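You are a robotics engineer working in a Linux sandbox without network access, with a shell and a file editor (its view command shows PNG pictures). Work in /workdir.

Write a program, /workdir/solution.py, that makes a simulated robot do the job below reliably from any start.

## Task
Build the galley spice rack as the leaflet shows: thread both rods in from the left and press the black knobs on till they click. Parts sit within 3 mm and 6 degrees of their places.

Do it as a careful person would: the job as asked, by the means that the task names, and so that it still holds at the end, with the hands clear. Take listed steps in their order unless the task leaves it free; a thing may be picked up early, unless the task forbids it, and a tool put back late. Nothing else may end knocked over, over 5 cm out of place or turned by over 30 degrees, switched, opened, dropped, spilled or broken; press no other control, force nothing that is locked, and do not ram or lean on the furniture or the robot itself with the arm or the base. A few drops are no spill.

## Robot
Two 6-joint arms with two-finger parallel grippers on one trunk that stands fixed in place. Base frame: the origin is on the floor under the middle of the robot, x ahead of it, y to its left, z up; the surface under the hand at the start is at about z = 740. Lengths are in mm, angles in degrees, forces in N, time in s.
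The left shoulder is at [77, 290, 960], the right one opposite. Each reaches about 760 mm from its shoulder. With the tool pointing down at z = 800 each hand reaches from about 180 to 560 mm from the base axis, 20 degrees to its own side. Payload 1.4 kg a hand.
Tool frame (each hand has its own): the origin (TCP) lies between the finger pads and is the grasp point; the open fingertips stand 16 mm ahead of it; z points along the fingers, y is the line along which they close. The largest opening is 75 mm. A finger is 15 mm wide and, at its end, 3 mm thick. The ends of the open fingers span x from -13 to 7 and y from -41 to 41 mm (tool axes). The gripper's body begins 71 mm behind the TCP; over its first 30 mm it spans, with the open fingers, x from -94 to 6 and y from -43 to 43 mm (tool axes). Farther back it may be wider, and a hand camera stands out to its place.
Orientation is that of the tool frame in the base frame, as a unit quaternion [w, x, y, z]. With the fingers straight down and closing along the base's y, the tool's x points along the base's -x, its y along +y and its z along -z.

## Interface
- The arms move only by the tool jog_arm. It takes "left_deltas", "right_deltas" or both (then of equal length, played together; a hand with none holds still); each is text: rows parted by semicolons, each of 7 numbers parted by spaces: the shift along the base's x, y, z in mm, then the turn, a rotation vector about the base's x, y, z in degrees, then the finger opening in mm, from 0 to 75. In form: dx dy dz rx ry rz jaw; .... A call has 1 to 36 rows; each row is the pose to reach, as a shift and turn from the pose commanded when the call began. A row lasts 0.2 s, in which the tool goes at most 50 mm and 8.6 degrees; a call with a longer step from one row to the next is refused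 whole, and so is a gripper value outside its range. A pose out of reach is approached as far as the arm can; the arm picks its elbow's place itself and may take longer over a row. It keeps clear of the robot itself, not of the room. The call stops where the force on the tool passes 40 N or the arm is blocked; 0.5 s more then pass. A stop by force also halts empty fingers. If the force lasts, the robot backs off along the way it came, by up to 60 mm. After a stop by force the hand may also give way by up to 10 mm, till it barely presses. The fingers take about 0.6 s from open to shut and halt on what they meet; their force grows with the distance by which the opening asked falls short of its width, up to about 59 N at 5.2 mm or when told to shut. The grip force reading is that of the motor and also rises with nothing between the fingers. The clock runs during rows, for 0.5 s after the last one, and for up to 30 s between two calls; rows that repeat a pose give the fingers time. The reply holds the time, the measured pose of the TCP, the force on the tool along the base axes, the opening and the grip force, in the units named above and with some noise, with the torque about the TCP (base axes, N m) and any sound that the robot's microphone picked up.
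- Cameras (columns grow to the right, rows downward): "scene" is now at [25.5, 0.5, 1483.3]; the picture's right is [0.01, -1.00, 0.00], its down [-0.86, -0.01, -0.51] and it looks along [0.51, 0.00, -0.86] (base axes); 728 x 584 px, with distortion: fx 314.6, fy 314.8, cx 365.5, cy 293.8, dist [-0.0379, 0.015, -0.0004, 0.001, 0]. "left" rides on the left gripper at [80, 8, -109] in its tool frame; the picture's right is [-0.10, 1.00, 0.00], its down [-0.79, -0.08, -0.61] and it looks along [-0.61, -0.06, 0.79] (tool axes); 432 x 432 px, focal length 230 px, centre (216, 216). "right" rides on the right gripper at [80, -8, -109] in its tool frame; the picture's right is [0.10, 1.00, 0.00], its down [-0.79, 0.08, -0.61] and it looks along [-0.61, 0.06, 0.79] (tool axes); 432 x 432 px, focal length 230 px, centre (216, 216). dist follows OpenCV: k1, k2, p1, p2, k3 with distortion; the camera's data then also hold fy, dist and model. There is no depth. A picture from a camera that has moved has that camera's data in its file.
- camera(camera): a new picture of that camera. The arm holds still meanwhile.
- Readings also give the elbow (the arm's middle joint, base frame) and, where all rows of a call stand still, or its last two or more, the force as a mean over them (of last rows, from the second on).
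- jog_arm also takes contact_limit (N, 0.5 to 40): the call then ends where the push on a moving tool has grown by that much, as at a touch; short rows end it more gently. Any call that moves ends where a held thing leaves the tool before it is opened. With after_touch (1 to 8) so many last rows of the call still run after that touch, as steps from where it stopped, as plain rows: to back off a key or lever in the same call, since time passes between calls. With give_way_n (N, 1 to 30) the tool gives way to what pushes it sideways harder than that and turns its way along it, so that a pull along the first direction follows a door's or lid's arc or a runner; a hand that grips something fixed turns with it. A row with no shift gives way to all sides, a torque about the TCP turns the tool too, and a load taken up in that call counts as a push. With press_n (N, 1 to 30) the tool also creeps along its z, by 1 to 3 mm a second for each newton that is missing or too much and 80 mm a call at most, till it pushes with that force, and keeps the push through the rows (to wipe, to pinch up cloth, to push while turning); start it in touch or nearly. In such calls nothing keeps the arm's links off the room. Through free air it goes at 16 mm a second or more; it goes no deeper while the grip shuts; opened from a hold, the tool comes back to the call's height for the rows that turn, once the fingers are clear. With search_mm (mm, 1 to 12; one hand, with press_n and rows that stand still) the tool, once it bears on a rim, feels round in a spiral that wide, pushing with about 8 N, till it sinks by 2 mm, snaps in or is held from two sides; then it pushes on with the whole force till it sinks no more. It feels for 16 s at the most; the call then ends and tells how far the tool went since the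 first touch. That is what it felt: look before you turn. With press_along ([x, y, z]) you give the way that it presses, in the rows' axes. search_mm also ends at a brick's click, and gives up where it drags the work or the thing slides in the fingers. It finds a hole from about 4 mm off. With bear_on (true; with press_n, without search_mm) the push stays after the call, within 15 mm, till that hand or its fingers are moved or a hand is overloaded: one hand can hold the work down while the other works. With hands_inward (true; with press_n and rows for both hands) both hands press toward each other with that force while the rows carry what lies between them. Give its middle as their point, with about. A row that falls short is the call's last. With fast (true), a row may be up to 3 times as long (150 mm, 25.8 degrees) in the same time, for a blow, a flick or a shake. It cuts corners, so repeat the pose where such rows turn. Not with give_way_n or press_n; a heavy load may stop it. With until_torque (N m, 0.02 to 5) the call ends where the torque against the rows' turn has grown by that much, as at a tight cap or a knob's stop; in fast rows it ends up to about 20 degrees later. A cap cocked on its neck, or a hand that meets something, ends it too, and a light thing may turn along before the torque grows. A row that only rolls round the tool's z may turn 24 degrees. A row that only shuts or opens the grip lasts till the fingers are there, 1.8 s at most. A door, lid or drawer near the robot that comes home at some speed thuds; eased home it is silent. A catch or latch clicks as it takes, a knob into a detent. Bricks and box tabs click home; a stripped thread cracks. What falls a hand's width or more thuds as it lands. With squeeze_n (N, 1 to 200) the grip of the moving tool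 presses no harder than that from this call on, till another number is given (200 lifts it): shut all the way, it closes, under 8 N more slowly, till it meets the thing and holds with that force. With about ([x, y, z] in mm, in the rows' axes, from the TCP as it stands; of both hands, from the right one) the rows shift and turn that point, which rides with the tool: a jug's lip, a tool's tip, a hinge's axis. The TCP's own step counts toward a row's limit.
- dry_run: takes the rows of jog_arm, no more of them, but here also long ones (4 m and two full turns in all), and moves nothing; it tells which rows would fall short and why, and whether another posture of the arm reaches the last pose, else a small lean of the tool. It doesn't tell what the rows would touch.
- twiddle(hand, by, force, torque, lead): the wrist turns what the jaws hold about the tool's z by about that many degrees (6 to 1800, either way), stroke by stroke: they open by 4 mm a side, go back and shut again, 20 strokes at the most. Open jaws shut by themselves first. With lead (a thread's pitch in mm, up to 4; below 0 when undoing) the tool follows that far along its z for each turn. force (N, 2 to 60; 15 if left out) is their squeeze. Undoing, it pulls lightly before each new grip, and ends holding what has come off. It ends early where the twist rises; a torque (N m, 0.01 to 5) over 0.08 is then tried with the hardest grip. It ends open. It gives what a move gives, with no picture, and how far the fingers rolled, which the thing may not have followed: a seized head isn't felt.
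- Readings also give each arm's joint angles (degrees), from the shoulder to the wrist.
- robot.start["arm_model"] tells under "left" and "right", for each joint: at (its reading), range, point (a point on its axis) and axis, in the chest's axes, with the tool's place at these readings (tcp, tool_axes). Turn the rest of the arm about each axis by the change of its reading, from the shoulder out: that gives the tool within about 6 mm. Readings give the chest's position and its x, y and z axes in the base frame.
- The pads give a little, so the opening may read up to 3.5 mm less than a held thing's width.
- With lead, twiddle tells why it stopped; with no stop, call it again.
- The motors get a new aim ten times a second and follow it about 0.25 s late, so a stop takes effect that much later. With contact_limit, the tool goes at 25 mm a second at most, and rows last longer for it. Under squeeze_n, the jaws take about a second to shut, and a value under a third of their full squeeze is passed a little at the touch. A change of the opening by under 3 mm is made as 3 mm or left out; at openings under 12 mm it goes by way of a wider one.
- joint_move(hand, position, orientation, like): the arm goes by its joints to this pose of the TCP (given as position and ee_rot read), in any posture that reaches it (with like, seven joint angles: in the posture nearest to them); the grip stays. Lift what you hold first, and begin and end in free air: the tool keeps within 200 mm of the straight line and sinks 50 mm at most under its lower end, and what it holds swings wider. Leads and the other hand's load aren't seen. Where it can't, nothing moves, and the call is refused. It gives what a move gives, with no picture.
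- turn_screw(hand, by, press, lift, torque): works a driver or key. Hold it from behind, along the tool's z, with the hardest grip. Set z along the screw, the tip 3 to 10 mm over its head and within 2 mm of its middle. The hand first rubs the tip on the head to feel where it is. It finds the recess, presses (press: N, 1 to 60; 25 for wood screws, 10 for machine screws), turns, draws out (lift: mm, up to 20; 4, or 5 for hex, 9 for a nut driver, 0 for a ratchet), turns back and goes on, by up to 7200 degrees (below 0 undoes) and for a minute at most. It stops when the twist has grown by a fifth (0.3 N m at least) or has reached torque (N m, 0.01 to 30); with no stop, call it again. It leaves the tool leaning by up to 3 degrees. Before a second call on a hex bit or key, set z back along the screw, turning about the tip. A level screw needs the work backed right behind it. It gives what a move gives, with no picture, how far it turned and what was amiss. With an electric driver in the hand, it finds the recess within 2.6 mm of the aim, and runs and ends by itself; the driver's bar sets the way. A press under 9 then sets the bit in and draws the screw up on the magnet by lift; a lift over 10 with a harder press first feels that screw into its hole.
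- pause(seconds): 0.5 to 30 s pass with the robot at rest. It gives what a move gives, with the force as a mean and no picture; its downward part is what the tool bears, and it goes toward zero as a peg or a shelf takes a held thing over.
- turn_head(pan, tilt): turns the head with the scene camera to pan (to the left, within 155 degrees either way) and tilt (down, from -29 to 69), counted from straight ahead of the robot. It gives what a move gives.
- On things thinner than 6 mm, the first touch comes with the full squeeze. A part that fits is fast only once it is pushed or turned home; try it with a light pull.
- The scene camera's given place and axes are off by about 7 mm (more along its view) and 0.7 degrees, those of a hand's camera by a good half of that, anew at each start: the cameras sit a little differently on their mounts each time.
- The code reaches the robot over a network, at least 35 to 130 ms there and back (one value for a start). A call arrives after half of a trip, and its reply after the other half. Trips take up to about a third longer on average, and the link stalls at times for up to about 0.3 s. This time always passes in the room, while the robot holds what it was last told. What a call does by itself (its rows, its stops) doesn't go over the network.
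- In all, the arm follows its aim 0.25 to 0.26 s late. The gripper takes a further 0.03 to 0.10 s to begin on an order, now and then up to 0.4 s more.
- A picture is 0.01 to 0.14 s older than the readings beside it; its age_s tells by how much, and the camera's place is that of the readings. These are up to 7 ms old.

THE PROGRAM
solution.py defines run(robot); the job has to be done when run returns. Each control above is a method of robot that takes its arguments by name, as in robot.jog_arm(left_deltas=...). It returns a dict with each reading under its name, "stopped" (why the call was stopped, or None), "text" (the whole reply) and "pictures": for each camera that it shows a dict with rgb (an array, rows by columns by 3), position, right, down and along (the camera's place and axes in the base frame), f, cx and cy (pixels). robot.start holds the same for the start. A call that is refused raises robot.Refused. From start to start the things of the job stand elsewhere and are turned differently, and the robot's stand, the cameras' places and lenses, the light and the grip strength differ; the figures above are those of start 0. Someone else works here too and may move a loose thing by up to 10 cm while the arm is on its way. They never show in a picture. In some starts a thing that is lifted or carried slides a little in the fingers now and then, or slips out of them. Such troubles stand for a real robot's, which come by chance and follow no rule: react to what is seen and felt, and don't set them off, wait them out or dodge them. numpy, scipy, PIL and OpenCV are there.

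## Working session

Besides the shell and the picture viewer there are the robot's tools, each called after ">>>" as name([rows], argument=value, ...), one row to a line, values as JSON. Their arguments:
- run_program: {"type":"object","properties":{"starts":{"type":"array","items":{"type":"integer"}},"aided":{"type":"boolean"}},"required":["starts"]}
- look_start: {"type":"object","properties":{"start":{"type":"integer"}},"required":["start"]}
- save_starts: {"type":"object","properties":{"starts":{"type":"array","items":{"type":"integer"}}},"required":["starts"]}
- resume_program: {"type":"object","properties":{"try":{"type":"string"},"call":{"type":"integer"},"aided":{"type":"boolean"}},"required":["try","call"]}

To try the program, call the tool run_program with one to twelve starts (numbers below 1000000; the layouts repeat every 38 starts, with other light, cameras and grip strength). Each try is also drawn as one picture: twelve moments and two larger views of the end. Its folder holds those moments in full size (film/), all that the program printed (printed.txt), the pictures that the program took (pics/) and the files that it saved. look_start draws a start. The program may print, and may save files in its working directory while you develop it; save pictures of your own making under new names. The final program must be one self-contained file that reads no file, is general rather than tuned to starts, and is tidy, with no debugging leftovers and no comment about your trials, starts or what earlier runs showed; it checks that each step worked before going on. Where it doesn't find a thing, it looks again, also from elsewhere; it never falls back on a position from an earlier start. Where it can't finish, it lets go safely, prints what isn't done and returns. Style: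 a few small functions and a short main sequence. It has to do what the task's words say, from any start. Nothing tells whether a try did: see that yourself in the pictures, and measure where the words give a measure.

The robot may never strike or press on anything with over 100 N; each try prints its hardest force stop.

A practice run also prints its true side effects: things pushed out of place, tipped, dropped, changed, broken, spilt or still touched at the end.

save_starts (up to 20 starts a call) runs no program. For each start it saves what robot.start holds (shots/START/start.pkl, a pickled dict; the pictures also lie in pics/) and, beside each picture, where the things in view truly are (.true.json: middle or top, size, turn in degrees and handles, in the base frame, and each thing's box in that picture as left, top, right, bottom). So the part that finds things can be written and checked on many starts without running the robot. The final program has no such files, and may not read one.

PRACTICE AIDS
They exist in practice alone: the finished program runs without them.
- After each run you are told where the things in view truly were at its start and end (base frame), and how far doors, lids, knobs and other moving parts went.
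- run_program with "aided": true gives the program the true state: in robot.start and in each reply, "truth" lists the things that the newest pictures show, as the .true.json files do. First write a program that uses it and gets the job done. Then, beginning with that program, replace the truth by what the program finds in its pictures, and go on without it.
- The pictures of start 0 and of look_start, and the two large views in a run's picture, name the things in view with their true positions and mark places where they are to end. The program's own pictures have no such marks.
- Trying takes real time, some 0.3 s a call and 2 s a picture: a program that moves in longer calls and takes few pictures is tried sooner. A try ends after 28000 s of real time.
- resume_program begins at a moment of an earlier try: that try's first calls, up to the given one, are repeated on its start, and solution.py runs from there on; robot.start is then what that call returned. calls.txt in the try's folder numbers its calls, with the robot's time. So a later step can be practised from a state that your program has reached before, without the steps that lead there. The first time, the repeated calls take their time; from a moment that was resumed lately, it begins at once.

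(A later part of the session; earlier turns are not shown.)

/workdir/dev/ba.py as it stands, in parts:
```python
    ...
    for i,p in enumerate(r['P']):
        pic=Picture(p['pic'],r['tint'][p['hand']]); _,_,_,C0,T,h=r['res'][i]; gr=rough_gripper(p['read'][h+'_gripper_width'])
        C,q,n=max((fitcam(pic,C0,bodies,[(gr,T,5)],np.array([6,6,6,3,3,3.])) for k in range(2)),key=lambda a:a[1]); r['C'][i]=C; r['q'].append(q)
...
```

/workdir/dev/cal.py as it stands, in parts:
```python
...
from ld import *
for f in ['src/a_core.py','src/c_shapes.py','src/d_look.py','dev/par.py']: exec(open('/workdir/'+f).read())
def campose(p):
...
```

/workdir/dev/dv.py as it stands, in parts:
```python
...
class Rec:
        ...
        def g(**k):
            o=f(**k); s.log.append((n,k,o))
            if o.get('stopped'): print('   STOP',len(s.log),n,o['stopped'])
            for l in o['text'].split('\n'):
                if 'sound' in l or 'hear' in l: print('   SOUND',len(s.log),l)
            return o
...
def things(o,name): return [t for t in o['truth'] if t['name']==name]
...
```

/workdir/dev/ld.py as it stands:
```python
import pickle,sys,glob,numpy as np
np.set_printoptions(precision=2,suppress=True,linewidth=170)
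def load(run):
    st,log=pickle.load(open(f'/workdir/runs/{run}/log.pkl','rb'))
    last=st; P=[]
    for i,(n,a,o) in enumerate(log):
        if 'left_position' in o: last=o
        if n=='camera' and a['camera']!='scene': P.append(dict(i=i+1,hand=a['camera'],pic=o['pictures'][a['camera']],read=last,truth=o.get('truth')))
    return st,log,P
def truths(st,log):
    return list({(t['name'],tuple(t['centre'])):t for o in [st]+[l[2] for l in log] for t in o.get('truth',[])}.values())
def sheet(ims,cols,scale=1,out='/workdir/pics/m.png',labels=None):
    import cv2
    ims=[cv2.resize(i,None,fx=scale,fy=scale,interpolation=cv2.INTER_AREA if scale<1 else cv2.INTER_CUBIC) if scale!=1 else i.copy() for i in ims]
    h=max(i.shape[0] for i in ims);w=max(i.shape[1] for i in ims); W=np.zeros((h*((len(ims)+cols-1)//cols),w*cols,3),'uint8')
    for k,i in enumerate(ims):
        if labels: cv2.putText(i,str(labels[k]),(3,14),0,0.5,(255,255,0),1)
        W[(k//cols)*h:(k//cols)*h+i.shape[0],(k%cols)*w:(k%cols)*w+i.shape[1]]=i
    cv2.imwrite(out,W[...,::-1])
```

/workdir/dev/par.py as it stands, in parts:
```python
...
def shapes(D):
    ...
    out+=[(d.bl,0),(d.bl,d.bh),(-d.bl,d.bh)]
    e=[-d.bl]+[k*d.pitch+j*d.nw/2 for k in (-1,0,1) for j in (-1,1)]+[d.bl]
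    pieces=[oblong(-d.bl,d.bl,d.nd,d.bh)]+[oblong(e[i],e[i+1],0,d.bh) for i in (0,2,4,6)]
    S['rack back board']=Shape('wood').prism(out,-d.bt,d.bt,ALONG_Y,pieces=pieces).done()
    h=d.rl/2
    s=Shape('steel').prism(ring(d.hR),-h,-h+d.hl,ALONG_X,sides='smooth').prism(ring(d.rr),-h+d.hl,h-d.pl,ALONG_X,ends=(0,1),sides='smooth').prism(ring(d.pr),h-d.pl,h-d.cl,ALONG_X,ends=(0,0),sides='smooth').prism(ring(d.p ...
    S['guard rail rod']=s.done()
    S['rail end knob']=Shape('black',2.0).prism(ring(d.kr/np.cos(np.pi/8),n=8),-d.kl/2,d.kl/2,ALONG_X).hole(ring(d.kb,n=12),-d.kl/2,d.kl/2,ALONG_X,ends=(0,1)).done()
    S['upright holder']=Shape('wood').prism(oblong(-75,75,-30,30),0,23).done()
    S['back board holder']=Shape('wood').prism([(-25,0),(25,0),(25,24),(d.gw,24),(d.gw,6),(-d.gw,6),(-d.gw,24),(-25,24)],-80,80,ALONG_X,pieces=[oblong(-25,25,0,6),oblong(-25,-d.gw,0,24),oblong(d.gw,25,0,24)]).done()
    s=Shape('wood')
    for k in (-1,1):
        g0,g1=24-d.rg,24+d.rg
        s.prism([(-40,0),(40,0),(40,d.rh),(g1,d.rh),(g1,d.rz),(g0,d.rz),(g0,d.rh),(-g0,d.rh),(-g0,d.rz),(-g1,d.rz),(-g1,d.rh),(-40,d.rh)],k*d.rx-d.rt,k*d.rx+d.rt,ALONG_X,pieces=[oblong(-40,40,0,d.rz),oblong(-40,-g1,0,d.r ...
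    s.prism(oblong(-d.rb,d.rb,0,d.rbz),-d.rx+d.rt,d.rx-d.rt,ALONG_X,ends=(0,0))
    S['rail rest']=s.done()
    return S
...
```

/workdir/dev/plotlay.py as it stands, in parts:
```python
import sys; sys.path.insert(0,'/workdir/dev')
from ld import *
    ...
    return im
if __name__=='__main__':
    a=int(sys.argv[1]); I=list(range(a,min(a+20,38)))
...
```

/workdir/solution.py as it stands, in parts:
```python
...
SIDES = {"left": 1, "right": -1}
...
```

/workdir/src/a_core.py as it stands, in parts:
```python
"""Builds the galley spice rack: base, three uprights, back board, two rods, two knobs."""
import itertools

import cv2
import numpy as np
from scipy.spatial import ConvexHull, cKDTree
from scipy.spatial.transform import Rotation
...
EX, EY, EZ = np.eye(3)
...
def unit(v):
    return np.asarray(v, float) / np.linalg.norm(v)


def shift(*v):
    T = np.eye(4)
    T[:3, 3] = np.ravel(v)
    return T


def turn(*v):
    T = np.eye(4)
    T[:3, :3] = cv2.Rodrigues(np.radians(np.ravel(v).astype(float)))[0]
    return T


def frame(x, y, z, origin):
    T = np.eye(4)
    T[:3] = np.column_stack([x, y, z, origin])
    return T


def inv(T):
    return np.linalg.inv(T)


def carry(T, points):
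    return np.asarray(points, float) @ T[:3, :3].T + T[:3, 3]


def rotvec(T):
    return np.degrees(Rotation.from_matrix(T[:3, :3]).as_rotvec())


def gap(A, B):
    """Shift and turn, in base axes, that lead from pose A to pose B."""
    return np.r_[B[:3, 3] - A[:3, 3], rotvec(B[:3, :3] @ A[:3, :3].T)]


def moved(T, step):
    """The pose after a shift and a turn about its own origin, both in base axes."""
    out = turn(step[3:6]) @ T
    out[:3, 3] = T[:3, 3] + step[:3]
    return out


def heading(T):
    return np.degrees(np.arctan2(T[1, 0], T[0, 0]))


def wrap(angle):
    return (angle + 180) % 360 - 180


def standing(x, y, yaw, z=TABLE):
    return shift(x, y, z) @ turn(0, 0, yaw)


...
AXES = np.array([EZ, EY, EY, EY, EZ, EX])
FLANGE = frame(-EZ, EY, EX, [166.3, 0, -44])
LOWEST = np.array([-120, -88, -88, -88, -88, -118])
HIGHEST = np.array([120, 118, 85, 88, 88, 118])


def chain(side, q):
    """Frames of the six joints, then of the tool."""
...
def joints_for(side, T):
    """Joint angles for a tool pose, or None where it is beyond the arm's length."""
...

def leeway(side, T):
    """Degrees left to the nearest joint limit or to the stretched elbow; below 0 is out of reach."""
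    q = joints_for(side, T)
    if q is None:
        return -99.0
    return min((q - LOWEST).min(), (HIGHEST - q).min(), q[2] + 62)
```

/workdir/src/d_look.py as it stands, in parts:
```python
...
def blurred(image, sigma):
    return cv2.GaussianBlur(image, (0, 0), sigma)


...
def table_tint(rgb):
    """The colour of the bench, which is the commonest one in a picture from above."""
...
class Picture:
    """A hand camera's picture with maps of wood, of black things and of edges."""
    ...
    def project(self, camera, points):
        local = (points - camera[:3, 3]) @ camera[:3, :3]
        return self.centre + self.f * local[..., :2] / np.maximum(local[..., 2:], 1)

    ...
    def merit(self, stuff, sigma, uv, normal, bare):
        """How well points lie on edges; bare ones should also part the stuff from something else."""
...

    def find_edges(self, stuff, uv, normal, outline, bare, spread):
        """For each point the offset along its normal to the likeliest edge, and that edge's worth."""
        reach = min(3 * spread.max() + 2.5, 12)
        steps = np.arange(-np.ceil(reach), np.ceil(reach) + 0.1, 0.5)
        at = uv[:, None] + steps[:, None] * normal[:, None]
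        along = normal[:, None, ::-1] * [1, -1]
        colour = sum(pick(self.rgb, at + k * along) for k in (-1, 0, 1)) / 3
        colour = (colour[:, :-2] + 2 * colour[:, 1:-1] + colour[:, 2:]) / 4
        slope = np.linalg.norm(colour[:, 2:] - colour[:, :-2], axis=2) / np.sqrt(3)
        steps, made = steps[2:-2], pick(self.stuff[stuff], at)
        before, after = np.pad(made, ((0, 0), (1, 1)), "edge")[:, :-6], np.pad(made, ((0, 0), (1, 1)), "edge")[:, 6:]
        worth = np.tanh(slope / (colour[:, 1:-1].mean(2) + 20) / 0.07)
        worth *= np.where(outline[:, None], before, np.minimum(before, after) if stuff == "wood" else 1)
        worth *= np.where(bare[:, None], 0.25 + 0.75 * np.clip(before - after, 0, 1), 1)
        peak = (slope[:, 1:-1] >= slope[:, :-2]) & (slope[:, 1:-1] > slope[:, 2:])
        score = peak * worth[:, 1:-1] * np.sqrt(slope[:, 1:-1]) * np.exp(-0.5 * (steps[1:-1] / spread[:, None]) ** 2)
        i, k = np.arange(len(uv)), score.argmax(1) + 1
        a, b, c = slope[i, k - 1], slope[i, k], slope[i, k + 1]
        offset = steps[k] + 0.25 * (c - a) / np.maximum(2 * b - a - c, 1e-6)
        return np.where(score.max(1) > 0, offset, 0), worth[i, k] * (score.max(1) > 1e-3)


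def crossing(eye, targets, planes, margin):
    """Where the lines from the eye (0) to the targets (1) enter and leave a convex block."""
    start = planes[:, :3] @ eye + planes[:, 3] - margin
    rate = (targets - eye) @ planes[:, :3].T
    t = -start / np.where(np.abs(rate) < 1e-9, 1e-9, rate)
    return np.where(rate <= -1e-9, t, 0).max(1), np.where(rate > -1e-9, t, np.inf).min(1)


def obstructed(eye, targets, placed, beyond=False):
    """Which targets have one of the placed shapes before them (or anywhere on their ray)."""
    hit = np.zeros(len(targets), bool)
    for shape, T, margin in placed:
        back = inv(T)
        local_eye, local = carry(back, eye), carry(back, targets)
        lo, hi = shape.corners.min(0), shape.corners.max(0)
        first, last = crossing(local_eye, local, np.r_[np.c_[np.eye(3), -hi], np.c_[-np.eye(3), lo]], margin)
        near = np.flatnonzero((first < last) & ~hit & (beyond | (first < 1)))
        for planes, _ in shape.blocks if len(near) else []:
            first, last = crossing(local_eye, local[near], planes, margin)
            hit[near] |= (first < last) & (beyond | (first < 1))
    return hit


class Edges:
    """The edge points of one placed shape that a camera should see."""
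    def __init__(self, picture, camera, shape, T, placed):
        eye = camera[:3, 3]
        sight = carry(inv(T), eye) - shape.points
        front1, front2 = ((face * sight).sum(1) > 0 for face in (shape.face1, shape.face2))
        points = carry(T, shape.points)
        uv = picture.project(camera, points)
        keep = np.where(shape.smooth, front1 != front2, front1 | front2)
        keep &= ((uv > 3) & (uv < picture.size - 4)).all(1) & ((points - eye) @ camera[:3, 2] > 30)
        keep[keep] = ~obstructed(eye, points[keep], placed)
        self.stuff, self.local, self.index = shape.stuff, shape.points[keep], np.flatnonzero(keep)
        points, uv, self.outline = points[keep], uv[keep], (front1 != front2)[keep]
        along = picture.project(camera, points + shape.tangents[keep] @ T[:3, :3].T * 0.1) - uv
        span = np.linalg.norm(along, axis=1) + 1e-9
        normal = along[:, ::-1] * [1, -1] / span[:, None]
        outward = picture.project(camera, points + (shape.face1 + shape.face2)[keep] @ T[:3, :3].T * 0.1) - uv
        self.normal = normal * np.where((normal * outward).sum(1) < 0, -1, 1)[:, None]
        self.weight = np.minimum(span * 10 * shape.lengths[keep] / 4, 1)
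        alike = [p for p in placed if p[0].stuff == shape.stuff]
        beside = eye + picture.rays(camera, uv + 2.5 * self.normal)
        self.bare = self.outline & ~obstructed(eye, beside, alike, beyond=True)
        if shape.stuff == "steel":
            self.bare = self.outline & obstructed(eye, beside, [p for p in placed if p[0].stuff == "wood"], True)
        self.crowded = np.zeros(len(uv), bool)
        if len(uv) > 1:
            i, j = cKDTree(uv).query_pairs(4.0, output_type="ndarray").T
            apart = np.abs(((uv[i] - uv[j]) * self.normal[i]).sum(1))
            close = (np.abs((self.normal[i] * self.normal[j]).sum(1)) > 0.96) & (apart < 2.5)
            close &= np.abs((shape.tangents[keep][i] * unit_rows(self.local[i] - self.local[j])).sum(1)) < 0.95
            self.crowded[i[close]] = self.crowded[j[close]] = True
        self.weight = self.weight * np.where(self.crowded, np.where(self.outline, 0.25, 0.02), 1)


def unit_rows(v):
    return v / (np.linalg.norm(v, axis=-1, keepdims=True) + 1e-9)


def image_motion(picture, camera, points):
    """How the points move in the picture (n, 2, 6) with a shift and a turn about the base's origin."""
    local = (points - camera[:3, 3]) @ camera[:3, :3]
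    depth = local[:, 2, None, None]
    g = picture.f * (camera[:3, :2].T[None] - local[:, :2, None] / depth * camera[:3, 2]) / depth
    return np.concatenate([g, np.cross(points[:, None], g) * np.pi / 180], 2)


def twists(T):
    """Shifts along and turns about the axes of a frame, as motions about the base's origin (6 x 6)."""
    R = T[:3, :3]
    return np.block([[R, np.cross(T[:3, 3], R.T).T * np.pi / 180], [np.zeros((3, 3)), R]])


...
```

View /workdir/pics/m.png

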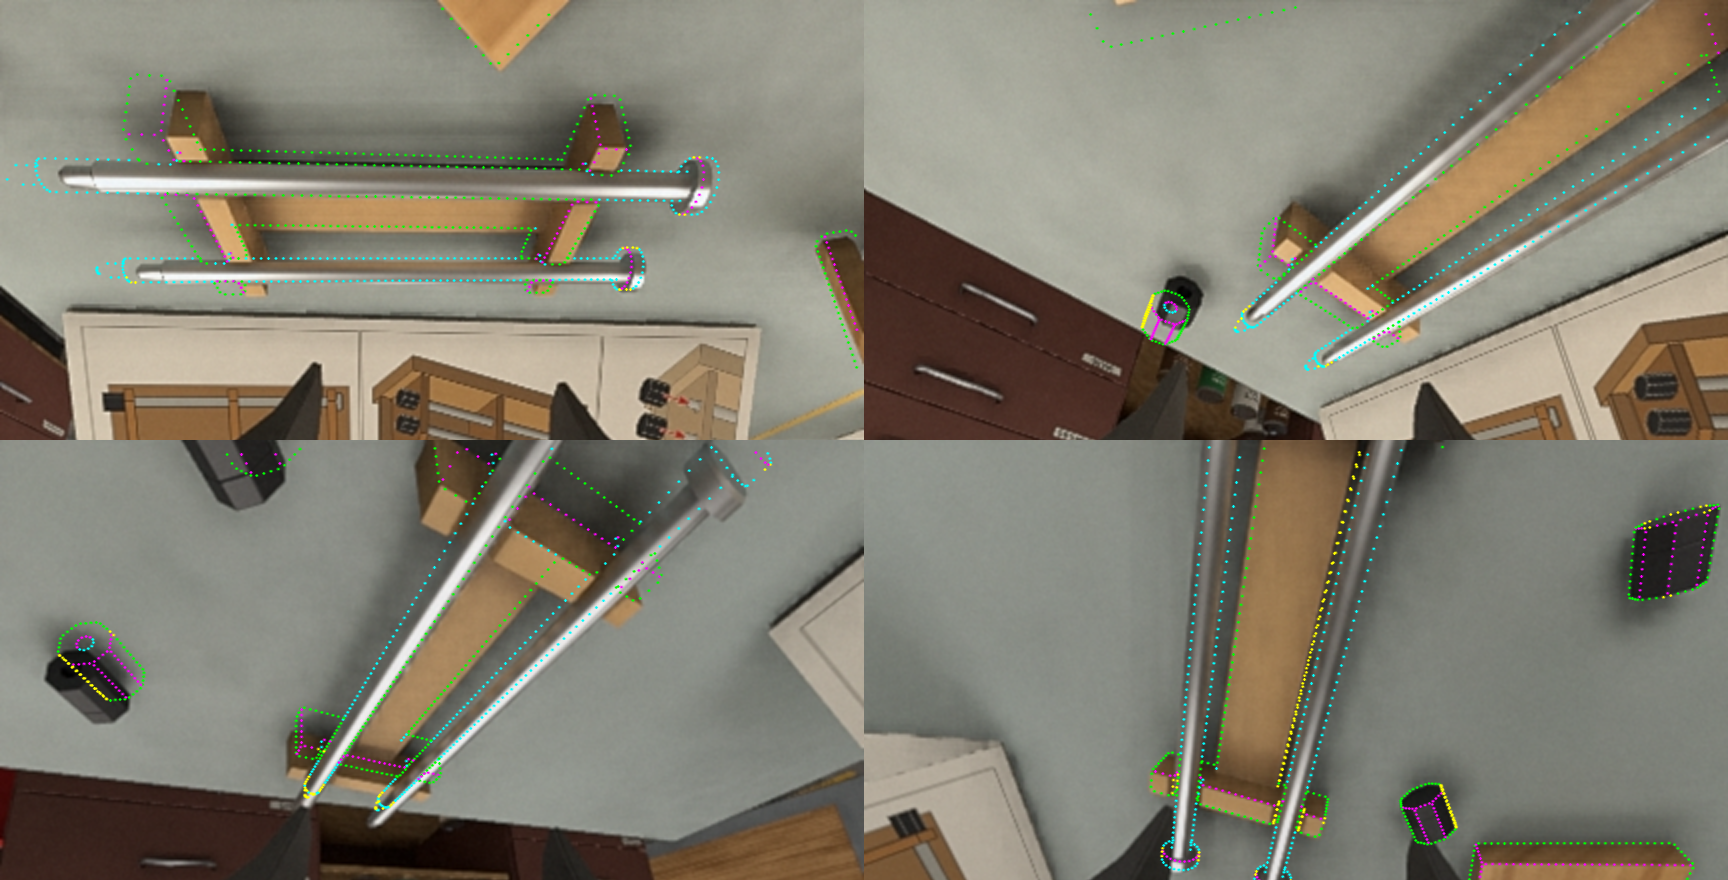

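```bash
cd /workdir && mkdir -p old && cp -r src old/src0 && sed -i "s#\['src/a_core.py','src/c_shapes.py','src/d_look.py','dev/par.py'\]#['old/src0/a_core.py','old/src0/c_shapes.py','old/src0/d_look.py','dev/par.py']#" dev/cal.py && git init -q . 2>/dev/null; cat > .gitignore <<'EOF'
runs
shots
pics
start*
*.pkl
EOF
rm src/b_arm.py src/c_shapes.py; mv src/d_look.py src/c_look.py
python3 - <<'EOF'
import re
s=open('/workdir/src/a_core.py').read()
s=s.replace("import itertools\n","import functools\nimport itertools\n").replace("from scipy.spatial import","from scipy.linalg import block_diag\nfrom scipy.spatial import")
s=s.replace('''    return np.asarray(v, float) / np.linalg.norm(v)
''','''    return np.asarray(v, float) / (np.linalg.norm(v, axis=-1, keepdims=True) + 1e-12)
''')
s=s.replace('''    return np.degrees(Rotation.from_matrix(T[:3, :3]).as_rotvec())
''','''    return np.degrees(Rotation.from_matrix(T[:3, :3]).as_rotvec())


def nudge(step):
    return shift(step[:3]) @ turn(step[3:])


def step_of(T):
    return np.r_[T[:3, 3], rotvec(T)]


def twists(T):
    """Shifts along and turns about the axes of a frame, as motions about the base's origin (6 x 6)."""
    R = T[:3, :3]
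    return np.block([[R, np.cross(T[:3, 3], R.T).T * np.pi / 180], [np.zeros((3, 3)), R]])
''')
s=s[:s.index("def leeway")]
s+='''def weight_torques(frames):
    """What the arm's own weight puts on each joint, in N m."""
    frames = np.array(frames[:6])
    moments = np.einsum("kij,kj->ki", frames, np.c_[CENTRES, np.ones(6)])[:, :3] * MASSES[:, None]
    levers = moments[::-1].cumsum(0)[::-1] - frames[:, :3, 3] * MASSES[::-1].cumsum()[::-1, None]
    return (np.cross(levers, -9.81e-3 * EZ) * np.einsum("kij,kj->ki", frames[:, :3, :3], AXES)).sum(1)
'''
s=s.replace('''HIGHEST = np.array([120, 118, 85, 88, 88, 118])
''','''HIGHEST = np.array([120, 118, 85, 88, 88, 118])
MASSES = np.array([0, 1.5, 1.0, 0.45, 0.4, 0.75])
CENTRES = np.array([[0, 0, 0], [0, 0, 132], [122, 0, 30], [50, 0, 20], [20, 0, 0], [80, 0, -15]])
''').replace("LOWEST = np.array([-120, -88, -88, -88, -88, -118])","LOWEST = np.array([-120, -88, -62, -88, -88, -118])")
open('/workdir/src/a_core.py','w').write(s)
s=open('/workdir/src/c_look.py').read()
s=s[:s.index("def twists")].rstrip()+"\n"
s=s.replace('''def unit_rows(v):
    return v / (np.linalg.norm(v, axis=-1, keepdims=True) + 1e-9)


''','').replace("unit_rows","unit")
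open('/workdir/src/c_look.py','w').write(s)
EOF
cat > src/b_shapes.py <<'EOF'


# ---------------------------------------------------------------- shapes of the parts

ALONG_X = frame(EY, EZ, EX, [0, 0, 0])
ALONG_Y = frame(EX, EZ, -EY, [0, 0, 0])
SLOTS = (-100, 0, 100)


def oblong(u0, u1, v0, v1):
    return [(u0, v0), (u1, v0), (u1, v1), (u0, v1)]


def ring(radius, u=0.0, v=0.0, n=24):
    a = (np.arange(n) + 0.5) * 2 * np.pi / n
    return np.c_[u + radius * np.cos(a), v + radius * np.sin(a)]


def raised(outline, level, T=np.eye(4)):
    return carry(T, np.c_[outline, np.full(len(outline), level)])


class Shape:
    """Sample points on a thing's edges, and convex blocks that fill it."""

    def __init__(self, stuff, spacing=3.0):
        self.stuff, self.spacing = stuff, spacing
        self.rows, self.blocks = [], []

    def edge(self, a, b, face1, face2, smooth=False):
        length = np.linalg.norm(b - a)
        n = max(1, int(round(length / self.spacing)))
        for k in range(n):
            self.rows.append([*(a + (b - a) * (k + 0.5) / n), *unit(b - a), *face1, *face2, length / n, smooth])

    def loft(self, low, high, axis, ends, sides):
        """The edges of a solid between two outlines (anticlockwise; clockwise for a hole)."""
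        faces = unit(np.cross(np.roll(low, -1, 0) - low, high - low))
        for k, face in enumerate(faces):
            after = (k + 1) % len(faces)
            if ends[0]:
                self.edge(low[k], low[after], -axis, face)
            if ends[1]:
                self.edge(high[k], high[after], axis, face)
            if sides:
                self.edge(low[k], high[k], faces[k - 1], face, sides == "smooth")
        return self

    def prism(self, outline, lo, hi, T=np.eye(4), ends=(1, 1), sides="sharp", pieces=None):
        for piece in [outline] if pieces is None else pieces:
            self.block(np.r_[raised(piece, lo, T), raised(piece, hi, T)])
        return self.loft(raised(outline, lo, T), raised(outline, hi, T), T[:3, 2], ends, sides)

    def hole(self, outline, lo, hi, T=np.eye(4), ends=(1, 1)):
        return self.prism(outline[::-1], lo, hi, T, ends, sides=None, pieces=[])

    def block(self, corners):
        hull = ConvexHull(corners)
        self.blocks.append((np.unique(hull.equations.round(5), axis=0), hull.points[hull.vertices]))
        return self

    def box(self, *ranges):
        return self.block(list(itertools.product(*ranges)))

    def done(self):
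        rows = np.array(self.rows).reshape(-1, 14)
        self.points, self.tangents, self.face1, self.face2 = (rows[:, k:k + 3] for k in (0, 3, 6, 9))
        self.lengths, self.smooth = rows[:, 12], rows[:, 13] > 0
        self.corners = np.vstack([corners for _, corners in self.blocks])
        self.low, self.high = self.corners.min(0), self.corners.max(0)
        self.middle = (self.low + self.high) / 2
        return self


def base_shape():
    """x along it, y toward its back, origin under its middle."""
    shape = Shape("wood").prism(oblong(-118, 118, -44, 44), 0, 18)
    for x in SLOTS:
        shape.hole(oblong(x - 4.5, x + 4.5, -26, 14), 0, 18, ends=(0, 1))
    return shape.done()


def upright_shape():
    """Axes as the base's, origin at the height of its shoulders."""
    front = [(24.2, 82), (23, 85), (-29, 85), (-41, 73)]
    back = [(41, 0), (41, 85), (33, 85), (31.8, 82)]
    outline = [(-41, 0), (-26, 0), (-26, -16), (14, -16), (14, 0), *back, (31.8, 45), (24.2, 45), *front]
    pieces = [[(-41, 0), (24.2, 0), *front], oblong(0, 41, 0, 45), [(31.8, 0), *back], oblong(-26, 14, -16, 5)]
    shape = Shape("wood").prism(outline, -4.5, 4.5, ALONG_X, pieces=pieces)
    for z in (28, 60):
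        shape.hole(ring(5.5, -28, z, 16), -4.5, 4.5, ALONG_X)
    return shape.done()


def board_shape():
    notch = [(-7.1, 0), (-5.1, 4), (-5.1, 45), (5.1, 45), (5.1, 4), (7.1, 0)]
    outline = [(-118, 0), *[(x + u, v) for x in SLOTS for u, v in notch], (118, 0), (118, 85), (-118, 85)]
    tabs = [(-118, -105.1), (-94.9, -5.1), (5.1, 94.9), (105.1, 118)]
    pieces = [oblong(-118, 118, 45, 85)] + [oblong(a, b, 0, 85) for a, b in tabs]
    return Shape("wood").prism(outline, -3.5, 3.5, ALONG_Y, pieces=pieces).done()


def rod_shape():
    """x from the head to the tip, origin in its middle."""
    shape = Shape("steel").prism(ring(9), -113.5, -108.5, ALONG_X, sides="smooth")
    shape.prism(ring(4.8), -108.5, 102, ALONG_X, ends=(0, 1), sides="smooth")
    shape.prism(ring(2.8), 102, 111, ALONG_X, ends=(0, 0), sides="smooth")
    return shape.prism(ring(1.5, n=12), 111, 113.5, ALONG_X, ends=(0, 1), sides=None).done()


def knob_shape():
    """x out of its bore, origin in its middle."""
    shape = Shape("black", 2.0).prism(ring(10.1, n=8), -10, 10, ALONG_X)
    return shape.hole(ring(3.2, n=12), -10, 10, ALONG_X, ends=(0, 1)).done()


def grooved(shape, half, height, grooves, floor, lo, hi):
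    """Adds a bar along x with grooves (from y, to y) in its top."""
    top = [p for a, b in grooves[::-1] for p in ((b, height), (b, floor), (a, floor), (a, height))]
    walls = np.reshape([-half, *np.ravel(grooves), half], (-1, 2))
    pieces = [oblong(-half, half, 0, floor)] + [oblong(a, b, 0, height) for a, b in walls]
    return shape.prism([(-half, 0), (half, 0), (half, height), *top, (-half, height)], lo, hi, ALONG_X, pieces=pieces)


def rest_shape():
    shape = Shape("wood").prism(oblong(-15, 15, 0, 6), -65, 65, ALONG_X, ends=(0, 0))
    for x in (-70, 70):
        grooved(shape, 40, 22, [(-30, -18), (18, 30)], 16, x - 5, x + 5)
    return shape.done()


FINGER = [(-62, -88, 28), (-50, -74, 26), (-2, -20, 6), (16, -4, 2.3)]


@functools.lru_cache(None)
def gripper_shape(opening):
    """In tool axes. FINGER lists sections of a finger: z, x of its back edge, thickness."""
    shape = Shape("black", 2.0)
    for side in (-1, 1):
        cuts = [raised(oblong(x, 7, *sorted([side * opening / 2, side * (opening / 2 + t)])), z) for z, x, t in FINGER]
        for low, high in zip(cuts, cuts[1:]):
            shape.block(np.r_[low, high])
        shape.loft(cuts[2], cuts[3], EZ, (0, 1), "sharp")
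    half = max(48, opening / 2 + 30)
    shape.box((-94, 9), (-half, half), (-101, -62)).box((-80, 0), (-38, 38), (-200, -101))
    return shape.box((0, 112), (-32, 32), (-150, -112)).done()


BASE, UPRIGHT, BOARD, ROD, KNOB = base_shape(), upright_shape(), board_shape(), rod_shape(), knob_shape()
UPRIGHT_HOLDER = Shape("wood").prism(oblong(-75, 75, -30, 30), 0, 23).done()
BOARD_HOLDER = grooved(Shape("wood"), 25, 24, [(-4.5, 4.5)], 6, -80, 80).done()
ROD_REST = rest_shape()
EOF
cat > src/d_belief.py <<'EOF'


# ---------------------------------------------------------------- what is known, and how well

class Belief:
    """A Kalman filter over the arms' errors and the places of all things."""

    def __init__(self):
        self.P, self.members = np.zeros((0, 0)), []

    def enlist(self, member, sigma):
        member.slot = slice(len(self.P), len(self.P) + len(sigma))
        self.P = block_diag(self.P, np.diag(np.square(sigma)))
        self.members.append(member)

    def between(self, a, b):
        """How b moves against a (None: the room), in b's axes, with each error."""
        return np.linalg.solve(twists(b.pose), b.motion() - (a.motion() if a else 0))

    def spread(self, a, b):
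        J = self.between(a, b)
        return J @ self.P @ J.T

    def fuse(self, a, b, seen, information):
        """Takes in that b was seen at this pose in a's frame."""
        total = np.zeros(len(self.P))
        for _ in range(3):
            J = self.between(a, b)
            miss = step_of(inv(b.pose) @ (a.pose if a else np.eye(4)) @ seen)
            gain = self.P @ J.T @ np.linalg.solve(np.eye(6) + information @ J @ self.P @ J.T, information)
            step = gain @ (miss + J @ total) - total
            total += step
            for member in self.members:
                member.correct(step[member.slot])
        self.P = self.P - gain @ J @ self.P
        self.P = (self.P + self.P.T) / 2

    def fade(self, slot, keep, noise):
        """Keeps a share of what is known about some errors and adds new noise (a covariance) to them."""
        self.P[slot] *= keep
        self.P[:, slot] *= keep
        self.P[slot, slot] += noise


class Body:
    """A rigid thing that lies in the room or rides on another body or on a hand."""

    def __init__(self, belief, name, shape, local, sigma, parent=None):
        self.belief, self.name, self.shape = belief, name, shape
        self.local, self.parent = local, parent
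        self.known, self.quality = True, None
        belief.enlist(self, sigma)

    @property
    def pose(self):
        return self.parent.pose @ self.local if self.parent else self.local

    @property
    def middle(self):
        return carry(self.pose, self.shape.middle)

    def motion(self):
        J = self.parent.motion() if self.parent else np.zeros((6, len(self.belief.P)))
        J[:, self.slot] = twists(self.pose)
        return J

    def correct(self, step):
        self.local = self.local @ nudge(step)

    def rides_on(self, other):
        return self is other or (isinstance(self.parent, Body) and self.parent.rides_on(other)) or self.parent is other

    def attach(self, parent):
        """Stays where it is but moves with this parent from now on."""
        change = np.eye(len(self.belief.P))
        change[self.slot] = self.belief.between(parent, self)
        self.belief.P = change @ self.belief.P @ change.T
        self.local, self.parent = inv(parent.pose) @ self.pose if parent else self.pose, parent

    def loosen(self, sigma, axes=np.eye(4), keep=1.0):
        """Allows for shifts along and turns about the axes of a frame that is given in the body's own."""
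        A = twists(axes) * sigma
        self.belief.fade(self.slot, keep, A @ A.T)

    def put(self, local, sigma, parent=None, axes=np.eye(4)):
        self.local, self.parent = local, parent
        self.loosen(sigma, axes, keep=0)


JOINT_DOUBT = np.r_[[2, 2, 2, 3, 2, 3.5], [6, 4, 3, 0.4, 1, 0], [0, 0.05, 0.15, 0.3, 0.3, 0.3]]
SLOP = np.array([0.4, 0.4, 0.4, 0.1, 0.1, 0.1])


class Linkage:
    """An arm's true pose from its motors' angles, with errors that the pictures bring to light:
    the joints' zeros, the arm's footing, the joints' give under weight and a little slop."""

    def __init__(self, belief, side):
        self.belief, self.side = belief, side
        self.errors, self.q = np.zeros(24), np.zeros(6)
        self.shoulder = shift(60, 300 * side, 920)
        belief.enlist(self, np.r_[JOINT_DOUBT, SLOP])
        self.correct(0)

    def correct(self, step):
        self.errors = self.errors + step
        self.zeros, footing, self.give, slop = self.errors.reshape(4, 6)
        self.footing, self.slop = self.shoulder @ nudge(footing) @ inv(self.shoulder), nudge(slop)
        self.torques = weight_torques(chain(self.side, self.q + self.zeros))
        self.frames = self.footing @ chain(self.side, self.q + self.zeros + self.give * self.torques)
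        self.pose = self.frames[-1] @ self.slop

    def turn_to(self, q):
        keep = np.exp(-np.abs(q - self.q).max() / 25)
        self.belief.fade(slice(self.slot.stop - 6, self.slot.stop), keep, np.diag(SLOP ** 2) * (1 - keep ** 2))
        self.q = q
        self.correct(np.r_[np.zeros(18), self.errors[18:] * (keep - 1)])

    def joint_twists(self):
        return np.array([twists(F)[:, 3:] @ axis for F, axis in zip(self.frames, AXES)]).T

    def motion(self):
        J, joints = np.zeros((6, len(self.belief.P))), self.joint_twists()
        J[:, self.slot] = np.c_[joints, twists(self.shoulder), joints * self.torques, twists(self.pose)]
        return J

    def motors(self, T, exact=True):
        """The motors' angles that bring the tool to a true pose, or None."""
        q = joints_for(self.side, inv(self.footing) @ T @ inv(self.slop))
        if q is not None:
            return q - self.zeros - self.give * (weight_torques(chain(self.side, q)) if exact else self.torques)

    def leeway(self, T):
        """Degrees left to the nearest joint limit or to the stretched elbow; below 0 is out of reach."""
        q = self.motors(T, exact=False)
        return -99.0 if q is None else min((q - LOWEST).min(), (HIGHEST - q).min())
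EOF
cat > src/e_match.py <<'EOF'


# ---------------------------------------------------------------- matching shapes to a picture

OUTLINE_BIAS = {"wood": -0.19, "black": -0.3, "steel": 0.0}
RANDOM = np.random.default_rng(0)


class View:
    """The edge points of a rigid group of shapes as a camera should see them, and how they move with it."""

    def __init__(self, picture, camera, T, group, others):
        self.picture, self.camera, self.T, self.stuff = picture, camera, T, group[0][0].stuff
        placed = [(shape, T @ local, -0.3) for shape, local in group]
        parts = [Edges(picture, camera, shape, pose, placed + others) for shape, pose, _ in placed
                 if shape.stuff == self.stuff]
        self.points, self.normal, self.weight, self.outline, self.bare = (
            np.concatenate([getattr(part, key) for part in parts])
            for key in ("points", "normal", "weight", "outline", "bare"))
        self.uv = picture.project(camera, self.points)
        self.motion = image_motion(picture, camera, self.points) @ twists(T)
        self.across = np.einsum("ni,nij->nj", self.normal, self.motion)
        self.amount = self.weight.sum()

    def blur(self, spread):
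        """By how many pixels each point may be off its edge."""
        return np.sqrt(np.einsum("ni,ij,nj->n", self.across, spread, self.across).clip(0))

    def sample(self, n):
        return np.searchsorted(self.weight.cumsum(), (np.arange(n) + 0.5) / n * self.amount)

    def rough_step(self, spread, start):
        """Tries many poses round the start, ever nearer together, and gives the step to the best."""
        k = self.sample(160)
        size, precision = np.percentile(self.blur(spread)[k], 80), np.linalg.pinv(spread, 1e-10)
        mean, scatter = -start, spread * 1.5
        for sigma, n in [stage for stage in ((5, 3000), (3, 1200), (2, 500)) if stage[0] < size + 1] + [(1.2, 400)]:
            steps = RANDOM.multivariate_normal(mean, scatter, n, check_valid="ignore")
            uv = self.uv[k] + np.moveaxis(self.motion[k] @ steps.T, 2, 0)
            score = self.picture.merit(self.stuff, sigma, uv, self.normal[k], self.bare[k]).mean(1)
            score -= 0.006 * np.einsum("ni,ij,nj->n", steps + start, precision, steps + start)
            best = steps[np.argsort(-score)[:15]]
            mean, scatter = best[:4].mean(0), np.cov(best.T) * 0.7 + scatter * 0.02
        return mean

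    def fine_step(self, spread, start, reaches):
        """Least squares on the nearest edges: the step, its information and the share of edges found."""
        step = np.zeros(6)
        for reach in reaches:
            uv = self.uv + self.motion @ step + self.normal * (self.outline * OUTLINE_BIAS[self.stuff])[:, None]
            miss, worth = self.picture.find_edges(self.stuff, uv, self.normal, self.outline, self.bare, reach)
            weight = self.weight * worth / (1 + (2 * miss / reach) ** 2)
            information = self.across.T @ (self.across * weight[:, None]) * 2
            pull = self.across.T @ (weight * miss) * 2 + information @ (start + step)
            step = np.linalg.solve(np.eye(6) + spread @ information, spread @ pull) - start
        found = worth * np.exp(-0.5 * (miss / 0.7) ** 2)
        return step, information, np.average(found, weights=self.weight * np.where(self.outline, 1, 0.4))


def match(picture, camera, T, group, others, spread):
    """Fits a group near pose T. Gives pose, information, quality and amount of edges; None if not in view."""
    pose = T
    for stage in range(3):
        view, start = View(picture, camera, pose, group, others), step_of(inv(T) @ pose)
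        if view.amount < 6:
            return None
        if stage == 0:
            blur = np.percentile(view.blur(spread)[view.sample(50)], 80)
        if blur > (0.8, 5, np.inf)[stage]:
            step = view.rough_step(spread if stage == 0 else spread * 0.1, start * 0)
        else:
            step, information, quality = view.fine_step(spread, start, (2, 1.5, 1.2) if blur > 0.8 else (1.2, 1, 1))
        pose = pose @ nudge(step)
    return pose, information, quality, view.amount


def floored(information, sigma):
    """The information that is left when errors of this size lie on top of what was measured."""
    return np.linalg.solve(np.eye(6) + information * np.square(sigma), information)
EOF
python3 - <<'EOF'
s=open('/workdir/src/c_look.py').read()
s=s.replace('''    def find_edges(self, stuff, uv, normal, outline, bare, spread):
        """For each point the offset along its normal to the likeliest edge, and that edge's worth."""
        reach = min(3 * spread.max() + 2.5, 12)
        steps = np.arange(-np.ceil(reach), np.ceil(reach) + 0.1, 0.5)
''','''    def find_edges(self, stuff, uv, normal, outline, bare, spread):
        """For each point the offset along its normal to the likeliest edge, and that edge's worth."""
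        reach = np.ceil(3 * spread + 2.5)
        steps = np.arange(-reach, reach + 0.1, 0.5)
''').replace("/ spread[:, None]) ** 2)","/ spread) ** 2)")
s=s.replace('''        lo, hi = shape.corners.min(0), shape.corners.max(0)
        first, last = crossing(local_eye, local, np.r_[np.c_[np.eye(3), -hi], np.c_[-np.eye(3), lo]], margin)
''','''        bounds = np.r_[np.c_[np.eye(3), -shape.high], np.c_[-np.eye(3), shape.low]]
        first, last = crossing(local_eye, local, bounds, margin)
''')
s=s.replace('''        self.stuff, self.local, self.index = shape.stuff, shape.points[keep], np.flatnonzero(keep)
        points, uv, self.outline = points[keep], uv[keep], (front1 != front2)[keep]
''','''        points, uv, self.outline = points[keep], uv[keep], (front1 != front2)[keep]
        self.points, self.index = points, np.flatnonzero(keep)
''').replace("np.abs((shape.tangents[keep][i] * unit(self.local[i] - self.local[j])).sum(1))","np.abs(((shape.tangents[keep] @ T[:3, :3].T)[i] * unit(points[i] - points[j])).sum(1))")
open('/workdir/src/c_look.py','w').write(s)
EOF
```

```text
(no output)
```

```bash
cd /workdir && ls src && wc -l src/* && cat src/a_core.py | sed -n 1,140p | tail -60
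```

```text
a_core.py
b_shapes.py
c_look.py
d_belief.py
e_match.py
  141 src/a_core.py
  152 src/b_shapes.py
  160 src/c_look.py
  136 src/d_belief.py
   79 src/e_match.py
  668 total
def heading(T):
    return np.degrees(np.arctan2(T[1, 0], T[0, 0]))


def wrap(angle):
    return (angle + 180) % 360 - 180


def standing(x, y, yaw, z=TABLE):
    return shift(x, y, z) @ turn(0, 0, yaw)


def hand_down(point, yaw=0.0, pitch=0.0, roll=0.0):
    """Tool pose with the fingers down; pitch leans them away from the camera's side."""
    return shift(point) @ turn(0, 0, yaw) @ turn(0, -pitch, 0) @ turn(roll, 0, 0) @ turn(0, 180, 0)


# ---------------------------------------------------------------- kinematics

SIDES = {"left": 1, "right": -1}
LINKS = np.array([[0, 0, 0], [20, 0, 0], [0, 0, 264], [245, 0, 60], [74, 0, 0], [0, 0, 0]], float)
AXES = np.array([EZ, EY, EY, EY, EZ, EX])
FLANGE = frame(-EZ, EY, EX, [166.3, 0, -44])
LOWEST = np.array([-120, -88, -62, -88, -88, -118])
HIGHEST = np.array([120, 118, 85, 88, 88, 118])
MASSES = np.array([0, 1.5, 1.0, 0.45, 0.4, 0.75])
CENTRES = np.array([[0, 0, 0], [0, 0, 132], [122, 0, 30], [50, 0, 20], [20, 0, 0], [80, 0, -15]])


def chain(side, q):
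    """Frames of the six joints, then of the tool."""
    T, frames = shift(60, 300 * side, 960), []
    for link, axis, angle in zip(LINKS, AXES, q):
        T = T @ shift(link) @ turn(axis * angle)
        frames.append(T)
    return frames + [T @ FLANGE]


def joints_for(side, T):
    """Joint angles for a tool pose, or None where it is beyond the arm's length."""
    wrist = T @ inv(FLANGE)
    x, y, z = wrist[:3, 3] - [60, 300 * side, 960]
    swing = np.arctan2(y, x)
    M = (turn(0, 0, -np.degrees(swing)) @ wrist)[:3, :3]
    slope = np.arctan2(-M[2, 0], M[0, 0])
    out, up = np.hypot(x, y) - 20 - 74 * np.cos(slope), z + 74 * np.sin(slope)
    span, fore = np.hypot(out, up), np.hypot(245, 60)
    if not 20 < span < 264 + fore:
        return None
    shoulder = np.arctan2(out, up) - np.arccos((264 ** 2 + span ** 2 - fore ** 2) / (528 * span))
    forearm = np.arctan2(264 * np.cos(shoulder) - up, out - 264 * np.sin(shoulder)) + np.arctan2(60, 245)
    return wrap(np.degrees([swing, shoulder, forearm - shoulder, slope - forearm,
                            np.arcsin(np.clip(M[1, 0], -1, 1)), np.arctan2(-M[1, 2], M[1, 1])]))


def weight_torques(frames):
    """What the arm's own weight puts on each joint, in N m."""
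    frames = np.array(frames[:6])
    moments = np.einsum("kij,kj->ki", frames, np.c_[CENTRES, np.ones(6)])[:, :3] * MASSES[:, None]
    levers = moments[::-1].cumsum(0)[::-1] - frames[:, :3, 3] * MASSES[::-1].cumsum()[::-1, None]
```

```bash
cd /workdir && cat > src/f_world.py <<'EOF'


# ---------------------------------------------------------------- the things on the bench

GOOD_MATCH = {"wood": 0.45, "black": 0.45, "steel": 0.3}
FLOOR = np.array([0.15, 0.15, 0.15, 0.1, 0.1, 0.1])
ON_BENCH = np.array([40, 40, 0.1, 0.05, 0.05, 25])


def level_axes(pose, point):
    """The room's axes at a point of a body, in the body's frame."""
    return inv(pose) @ shift(carry(pose, point))


class World(Belief):
    def __init__(self):
        super().__init__()
        self.bodies = []

    def add(self, name, shape, local=np.eye(4), sigma=np.zeros(6), parent=None):
        self.bodies.append(Body(self, name, shape, local, sigma, parent))
        return self.bodies[-1]

    def known(self):
        return [body for body in self.bodies if body.located]

    def family(self, lead):
        return [body for body in self.bodies if body.rides_on(lead)]

    def scene(self, group):
        """The group's shapes relative to its first body, and all the other shapes as they stand."""
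        return ([(body.shape, inv(group[0].pose) @ body.pose) for body in group],
                [(body.shape, body.pose, 1.5 if body.name == "gripper" else -0.3)
                 for body in self.known() if body not in group])

    def check(self, picture, camera, group, floor):
        """Matches a group where it is expected. True if it is there, False if not, None if it can't be seen."""
        lead = group[0]
        fit = match(picture, camera.pose, lead.pose, *self.scene(group), self.spread(camera, lead))
        if fit is None:
            return None
        pose, information, quality, amount = fit
        LOG.append((lead.name, len(group), quality, amount, step_of(inv(lead.pose) @ pose)))
        if quality < GOOD_MATCH[lead.shape.stuff]:
            return False
        self.fuse(camera, lead, inv(camera.pose) @ pose, floored(information, floor))
        return True

    def observe(self, picture, camera, bodies):
        """Brings the belief up to date with a picture, beginning with what shows best."""
        views = {body: View(picture, camera.pose, body.pose, *self.scene([body])) for body in bodies}
        shown = sorted((body for body in bodies if views[body].amount > 6), key=lambda body: -views[body].amount)
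        for body in shown:
            family = self.family(body)
            if len(family) > 1 and np.median(views[body].blur(self.spread(camera, body))) > 1.5:
                self.check(picture, camera, [body] + [b for b in family if b is not body], FLOOR * 8)
        return {body: self.check(picture, camera, [body], FLOOR) for body in shown}

    def guesses(self, picture, camera, group, rest, yaws, area):
        """Scored poses for a group that rests like this, at the spots where the picture shows its stuff."""
        shapes, others = self.scene(group)
        stuff, eye, middle = shapes[0][0].stuff, camera[:3, 3], carry(rest, shapes[0][0].middle)
        uv = np.argwhere(blurred(picture.stuff[stuff], 2.5)[::2, ::2] > 0.3)[:, ::-1] * 2.0
        rays = picture.rays(camera, uv)
        rays = rays[rays[:, 2] < -0.3]
        spots = np.unique(np.round((eye + rays * (middle[2] - eye[2]) / rays[:, 2:])[:, :2] / 5), axis=0) * 5
        spots = np.c_[spots, np.full(len(spots), middle[2])][area(spots)]
        spots = spots[~obstructed(eye, spots, others)]
        cells = np.round(spots / 110)
        for cell, yaw in itertools.product(np.unique(cells, axis=0), yaws):
            near = spots[(cells == cell).all(1)]
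            pose = shift(near.mean(0)) @ turn(0, 0, yaw) @ shift(-middle) @ rest
            view = View(picture, camera, pose, shapes, [])
            if view.amount > 6:
                k = view.sample(100)
                uv = picture.project(camera, view.points[k] + (near - near.mean(0))[:, None])
                score = picture.merit(stuff, 2.5, uv, view.normal[k], view.bare[k]).mean(1)
                yield score.max(), shift(near[score.argmax()] - near.mean(0)) @ pose

    def search(self, picture, camera, lead, rests, yaws, area):
        """Looks for a body (with what rides on it) all over an area of the bench."""
        group = [lead] + [body for body in self.family(lead) if body is not lead]
        guesses = [g for rest in rests for g in self.guesses(picture, camera.pose, group, rest, yaws, area)]
        fits = []
        for _, pose in sorted(guesses, key=lambda g: -g[0])[:8]:
            lead.put(pose, ON_BENCH, axes=level_axes(pose, lead.shape.middle))
            sight = unit(lead.middle - camera.pose[:3, 3])
            rough = block_diag((np.eye(3) - np.outer(sight, sight)) / 4 ** 2, np.diag([0, 0, 1 / 7 ** 2]))
            A = np.linalg.inv(twists(level_axes(pose, lead.shape.middle)))
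            spread = np.linalg.inv(np.linalg.inv(self.spread(camera, lead)) + A.T @ rough @ A)
            fit = match(picture, camera.pose, pose, *self.scene(group), spread)
            if fit:
                fits.append((fit[2] * fit[3] / (fit[3] + 10), pose, fit))
        LOG.append(('search', lead.name, [(round(f[0], 2), round(f[2][2], 2), round(f[2][3])) for f in fits]))
        _, pose, fit = max(fits, key=lambda f: f[0], default=(0, None, None))
        lead.found = fit is not None and fit[2] > GOOD_MATCH[lead.shape.stuff] + 0.1
        if lead.found:
            lead.put(pose, ON_BENCH, axes=level_axes(pose, lead.shape.middle))
            self.fuse(camera, lead, inv(camera.pose) @ fit[0], floored(fit[1], FLOOR * 8))
        return lead.found
LOG = []
EOF
python3 - <<'EOF'
s=open('/workdir/src/d_belief.py').read()
s=s.replace('''        self.known, self.quality = True, None
        belief.enlist(self, sigma)
''','''        self.found = False
        belief.enlist(self, sigma)

    @property
    def located(self):
        return self.parent.located if self.parent else self.found
''').replace('''        return self is other or (isinstance(self.parent, Body) and self.parent.rides_on(other)) or self.parent is other
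''','''        return self is other or (self.parent is not None and self.parent.rides_on(other))
''').replace('''    def __init__(self, belief, side):
        self.belief, self.side = belief, side
''','''    located = True

    def __init__(self, belief, side):
        self.belief, self.side = belief, side
''').replace('''    def turn_to(self, q):''','''    def rides_on(self, other):
        return self is other

    def turn_to(self, q):''')
open('/workdir/src/d_belief.py','w').write(s)
EOF
cat > dev/off.py <<'EOF'
import sys,glob,time; sys.path.insert(0,'/workdir/dev')
from ld import *
for f in sorted(glob.glob('/workdir/src/[a-f]_*.py')): exec(compile(open(f).read(),f,'exec'))
def campose(p):
    T=frame(p['right'],p['down'],p['along'],p['position']); T[:3,:3]=Rotation.from_matrix(T[:3,:3]).as_matrix(); return T
def toolpose(o,h):
    w,*v=o[h+'_ee_rot']; T=shift(o[h+'_position']); T[:3,:3]=Rotation.from_quat([*v,w]).as_matrix(); return T
def overlay(rgb,pic,C,W,s=2):
    im=cv2.resize(rgb,None,fx=s,fy=s,interpolation=cv2.INTER_CUBIC)
    for b in W.known():
        v=View(pic,C,b.pose,*W.scene([b]))
        for p,ba,o in zip((v.uv+.5)*s-.5,v.bare,v.outline): cv2.circle(im,(int(round(p[0]*8)),int(round(p[1]*8))),6,(0,255,0) if ba else (0,255,255) if o else (255,0,255),-1,cv2.LINE_AA,3)
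    return im
def setup(st):
    W=World(); H={}
    for h,sd in SIDES.items():
        L=Linkage(W,sd); L.turn_to(joints_for(sd,toolpose(st,h)))
        L.camera=Body(W,'camera',None,inv(toolpose(st,h))@campose(st['pictures'][h]),[3,3,6,.45,.45,.45],L)
        L.gripper=W.add('gripper',gripper_shape(75),np.eye(4),[.4,.2,.4,.2,.2,.2],L); L.tint=table_tint(st['pictures'][h]['rgb']); H[h]=L
    W.base=W.add('base',BASE); W.uh=W.add('upright holder',UPRIGHT_HOLDER); W.bh=W.add('board holder',BOARD_HOLDER); W.rest=W.add('rest',ROD_REST)
    W.ups=[W.add('upright',UPRIGHT,shift(x,7,23),[.7,.7,.3,.4,1,.7],W.uh) for x in (-52,0,52)]
    W.board=W.add('board',BOARD,shift(0,0,6),[1,.7,.3,1.5,.2,.5],W.bh)
    W.rods=[W.add('rod',ROD,shift(0,y,21),[2,.7,.3,0,.2,.4],W.rest) for y in (-24,24)]
    W.knobs=[W.add('knob',KNOB) for _ in range(2)]
    return W,H
def box(x0,x1,y0,y1): return lambda p:(p[:,0]>x0)&(p[:,0]<x1)&(p[:,1]>y0)&(p[:,1]<y1)
if __name__=='__main__':
  for run in sys.argv[1:]:
    st,log,P=load(run); W,H=setup(st); tr=truths(st,log); ims=[]; t0=time.time()
    wanted=[(W.base,[standing(0,0,0)],range(0,360,12),box(180,620,-260,160)),(W.uh,[standing(0,0,0)],range(-150,-29,12),box(250,600,-50,370)),(W.bh,[standing(0,0,0)],range(-150,-29,12),box(430,760,-100,360)),(W.rest,[standing(0,0,0)],range(-140,-39,12),box(470,760,-400,20))]+[(k,[standing(0,0,0,749.4)],range(0,180,20),box(240,650,-450,0)) for k in W.knobs]
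    for i,p in enumerate(P):
        L=H[p['hand']]
        for h in SIDES: H[h].turn_to(joints_for(SIDES[h],toolpose(p['read'],h))); H[h].gripper.shape=gripper_shape(round(p['read'][h+'_gripper_width']))
        pic=Picture(p['pic'],L.tint); del LOG[:]
        W.observe(pic,L.camera,[b for b in W.known() if b.name!='gripper'])
        for b,r,y,a in wanted:
            if not b.found and (b is W.base or (W.base.found and i%35>3)): W.search(pic,L.camera,b,r,y,a)
        print(i,' '.join(f'{l[0][:9]}{"*" if l[1]>1 else ""}:{l[2]:.2f}/{l[3]:.0f}/{np.linalg.norm(l[4][:3]):.1f}' if l[0]!='search' else f'\n    {l[1]}{l[2][:4]}' if l[2] else '' for l in LOG).replace('np.float64',''))
        ims.append(overlay(p['pic']['rgb'],pic,L.camera.pose,W)[:520])
    print(time.time()-t0)
    for h in SIDES: print(h,H[h].errors[:18],step_of(inv(inv(toolpose(st,h))@campose(st['pictures'][h]))@H[h].camera.local))
    for b in W.known():
        if b.name=='gripper': continue
        t=min(tr,key=lambda t:np.linalg.norm(b.middle-t['centre'])); print(b.name,t['name'],b.middle-t['centre'],round(wrap(heading(b.pose)-t['yaw']),1))
    pickle.dump(ims,open('/tmp/ims.pkl','wb'))
EOF
python3 dev/off.py 010_start9
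```

```text
0 
    base[((0.77), (0.8), 301), ((0.71), (0.73), 296), ((0.77), (0.8), 302), ((0.71), (0.73), 296)]
1 base:0.83/291/1.7
2 
3 
4     
5     
6     
7     
8     
9     
10     
11     
12     
13     
14     
15     
16     
17     
18     
19     
20     
21     
22     
23     
24     
25     
26     
27     
28     
29     
30     
31     
32     
33     
34     
35 base:0.79/166/14.3
36 base:0.57/195/4.6
37 
38 
39     
40     
41     
42     
43     
44     
45     
46     
47     
48     
49     
50     
51     
52     
53     
54     
55     
56     
57     
58     
59     
60     
61     
62     
63     
64     
65     
66     
67     
68     
69     
5.130608081817627
left [ 0.7   0.36  0.62  1.06  0.5  -0.39  0.54 -0.36  0.31  0.07 -0.38  0.    0.   -0.    0.02  0.05  0.   -0.  ] [-1.77  0.76 -0.49  0.03 -0.25 -0.09]
right [-0.07 -0.15  0.31  0.21  0.09  1.73 -0.42  0.39  0.27 -0.03 -0.07  0.    0.   -0.    0.    0.04  0.01 -0.  ] [-1.7   0.62 -0.4   0.1  -0.15  0.02]
base spice rack base [-1.03  0.77 -0.  ] 0.1
```

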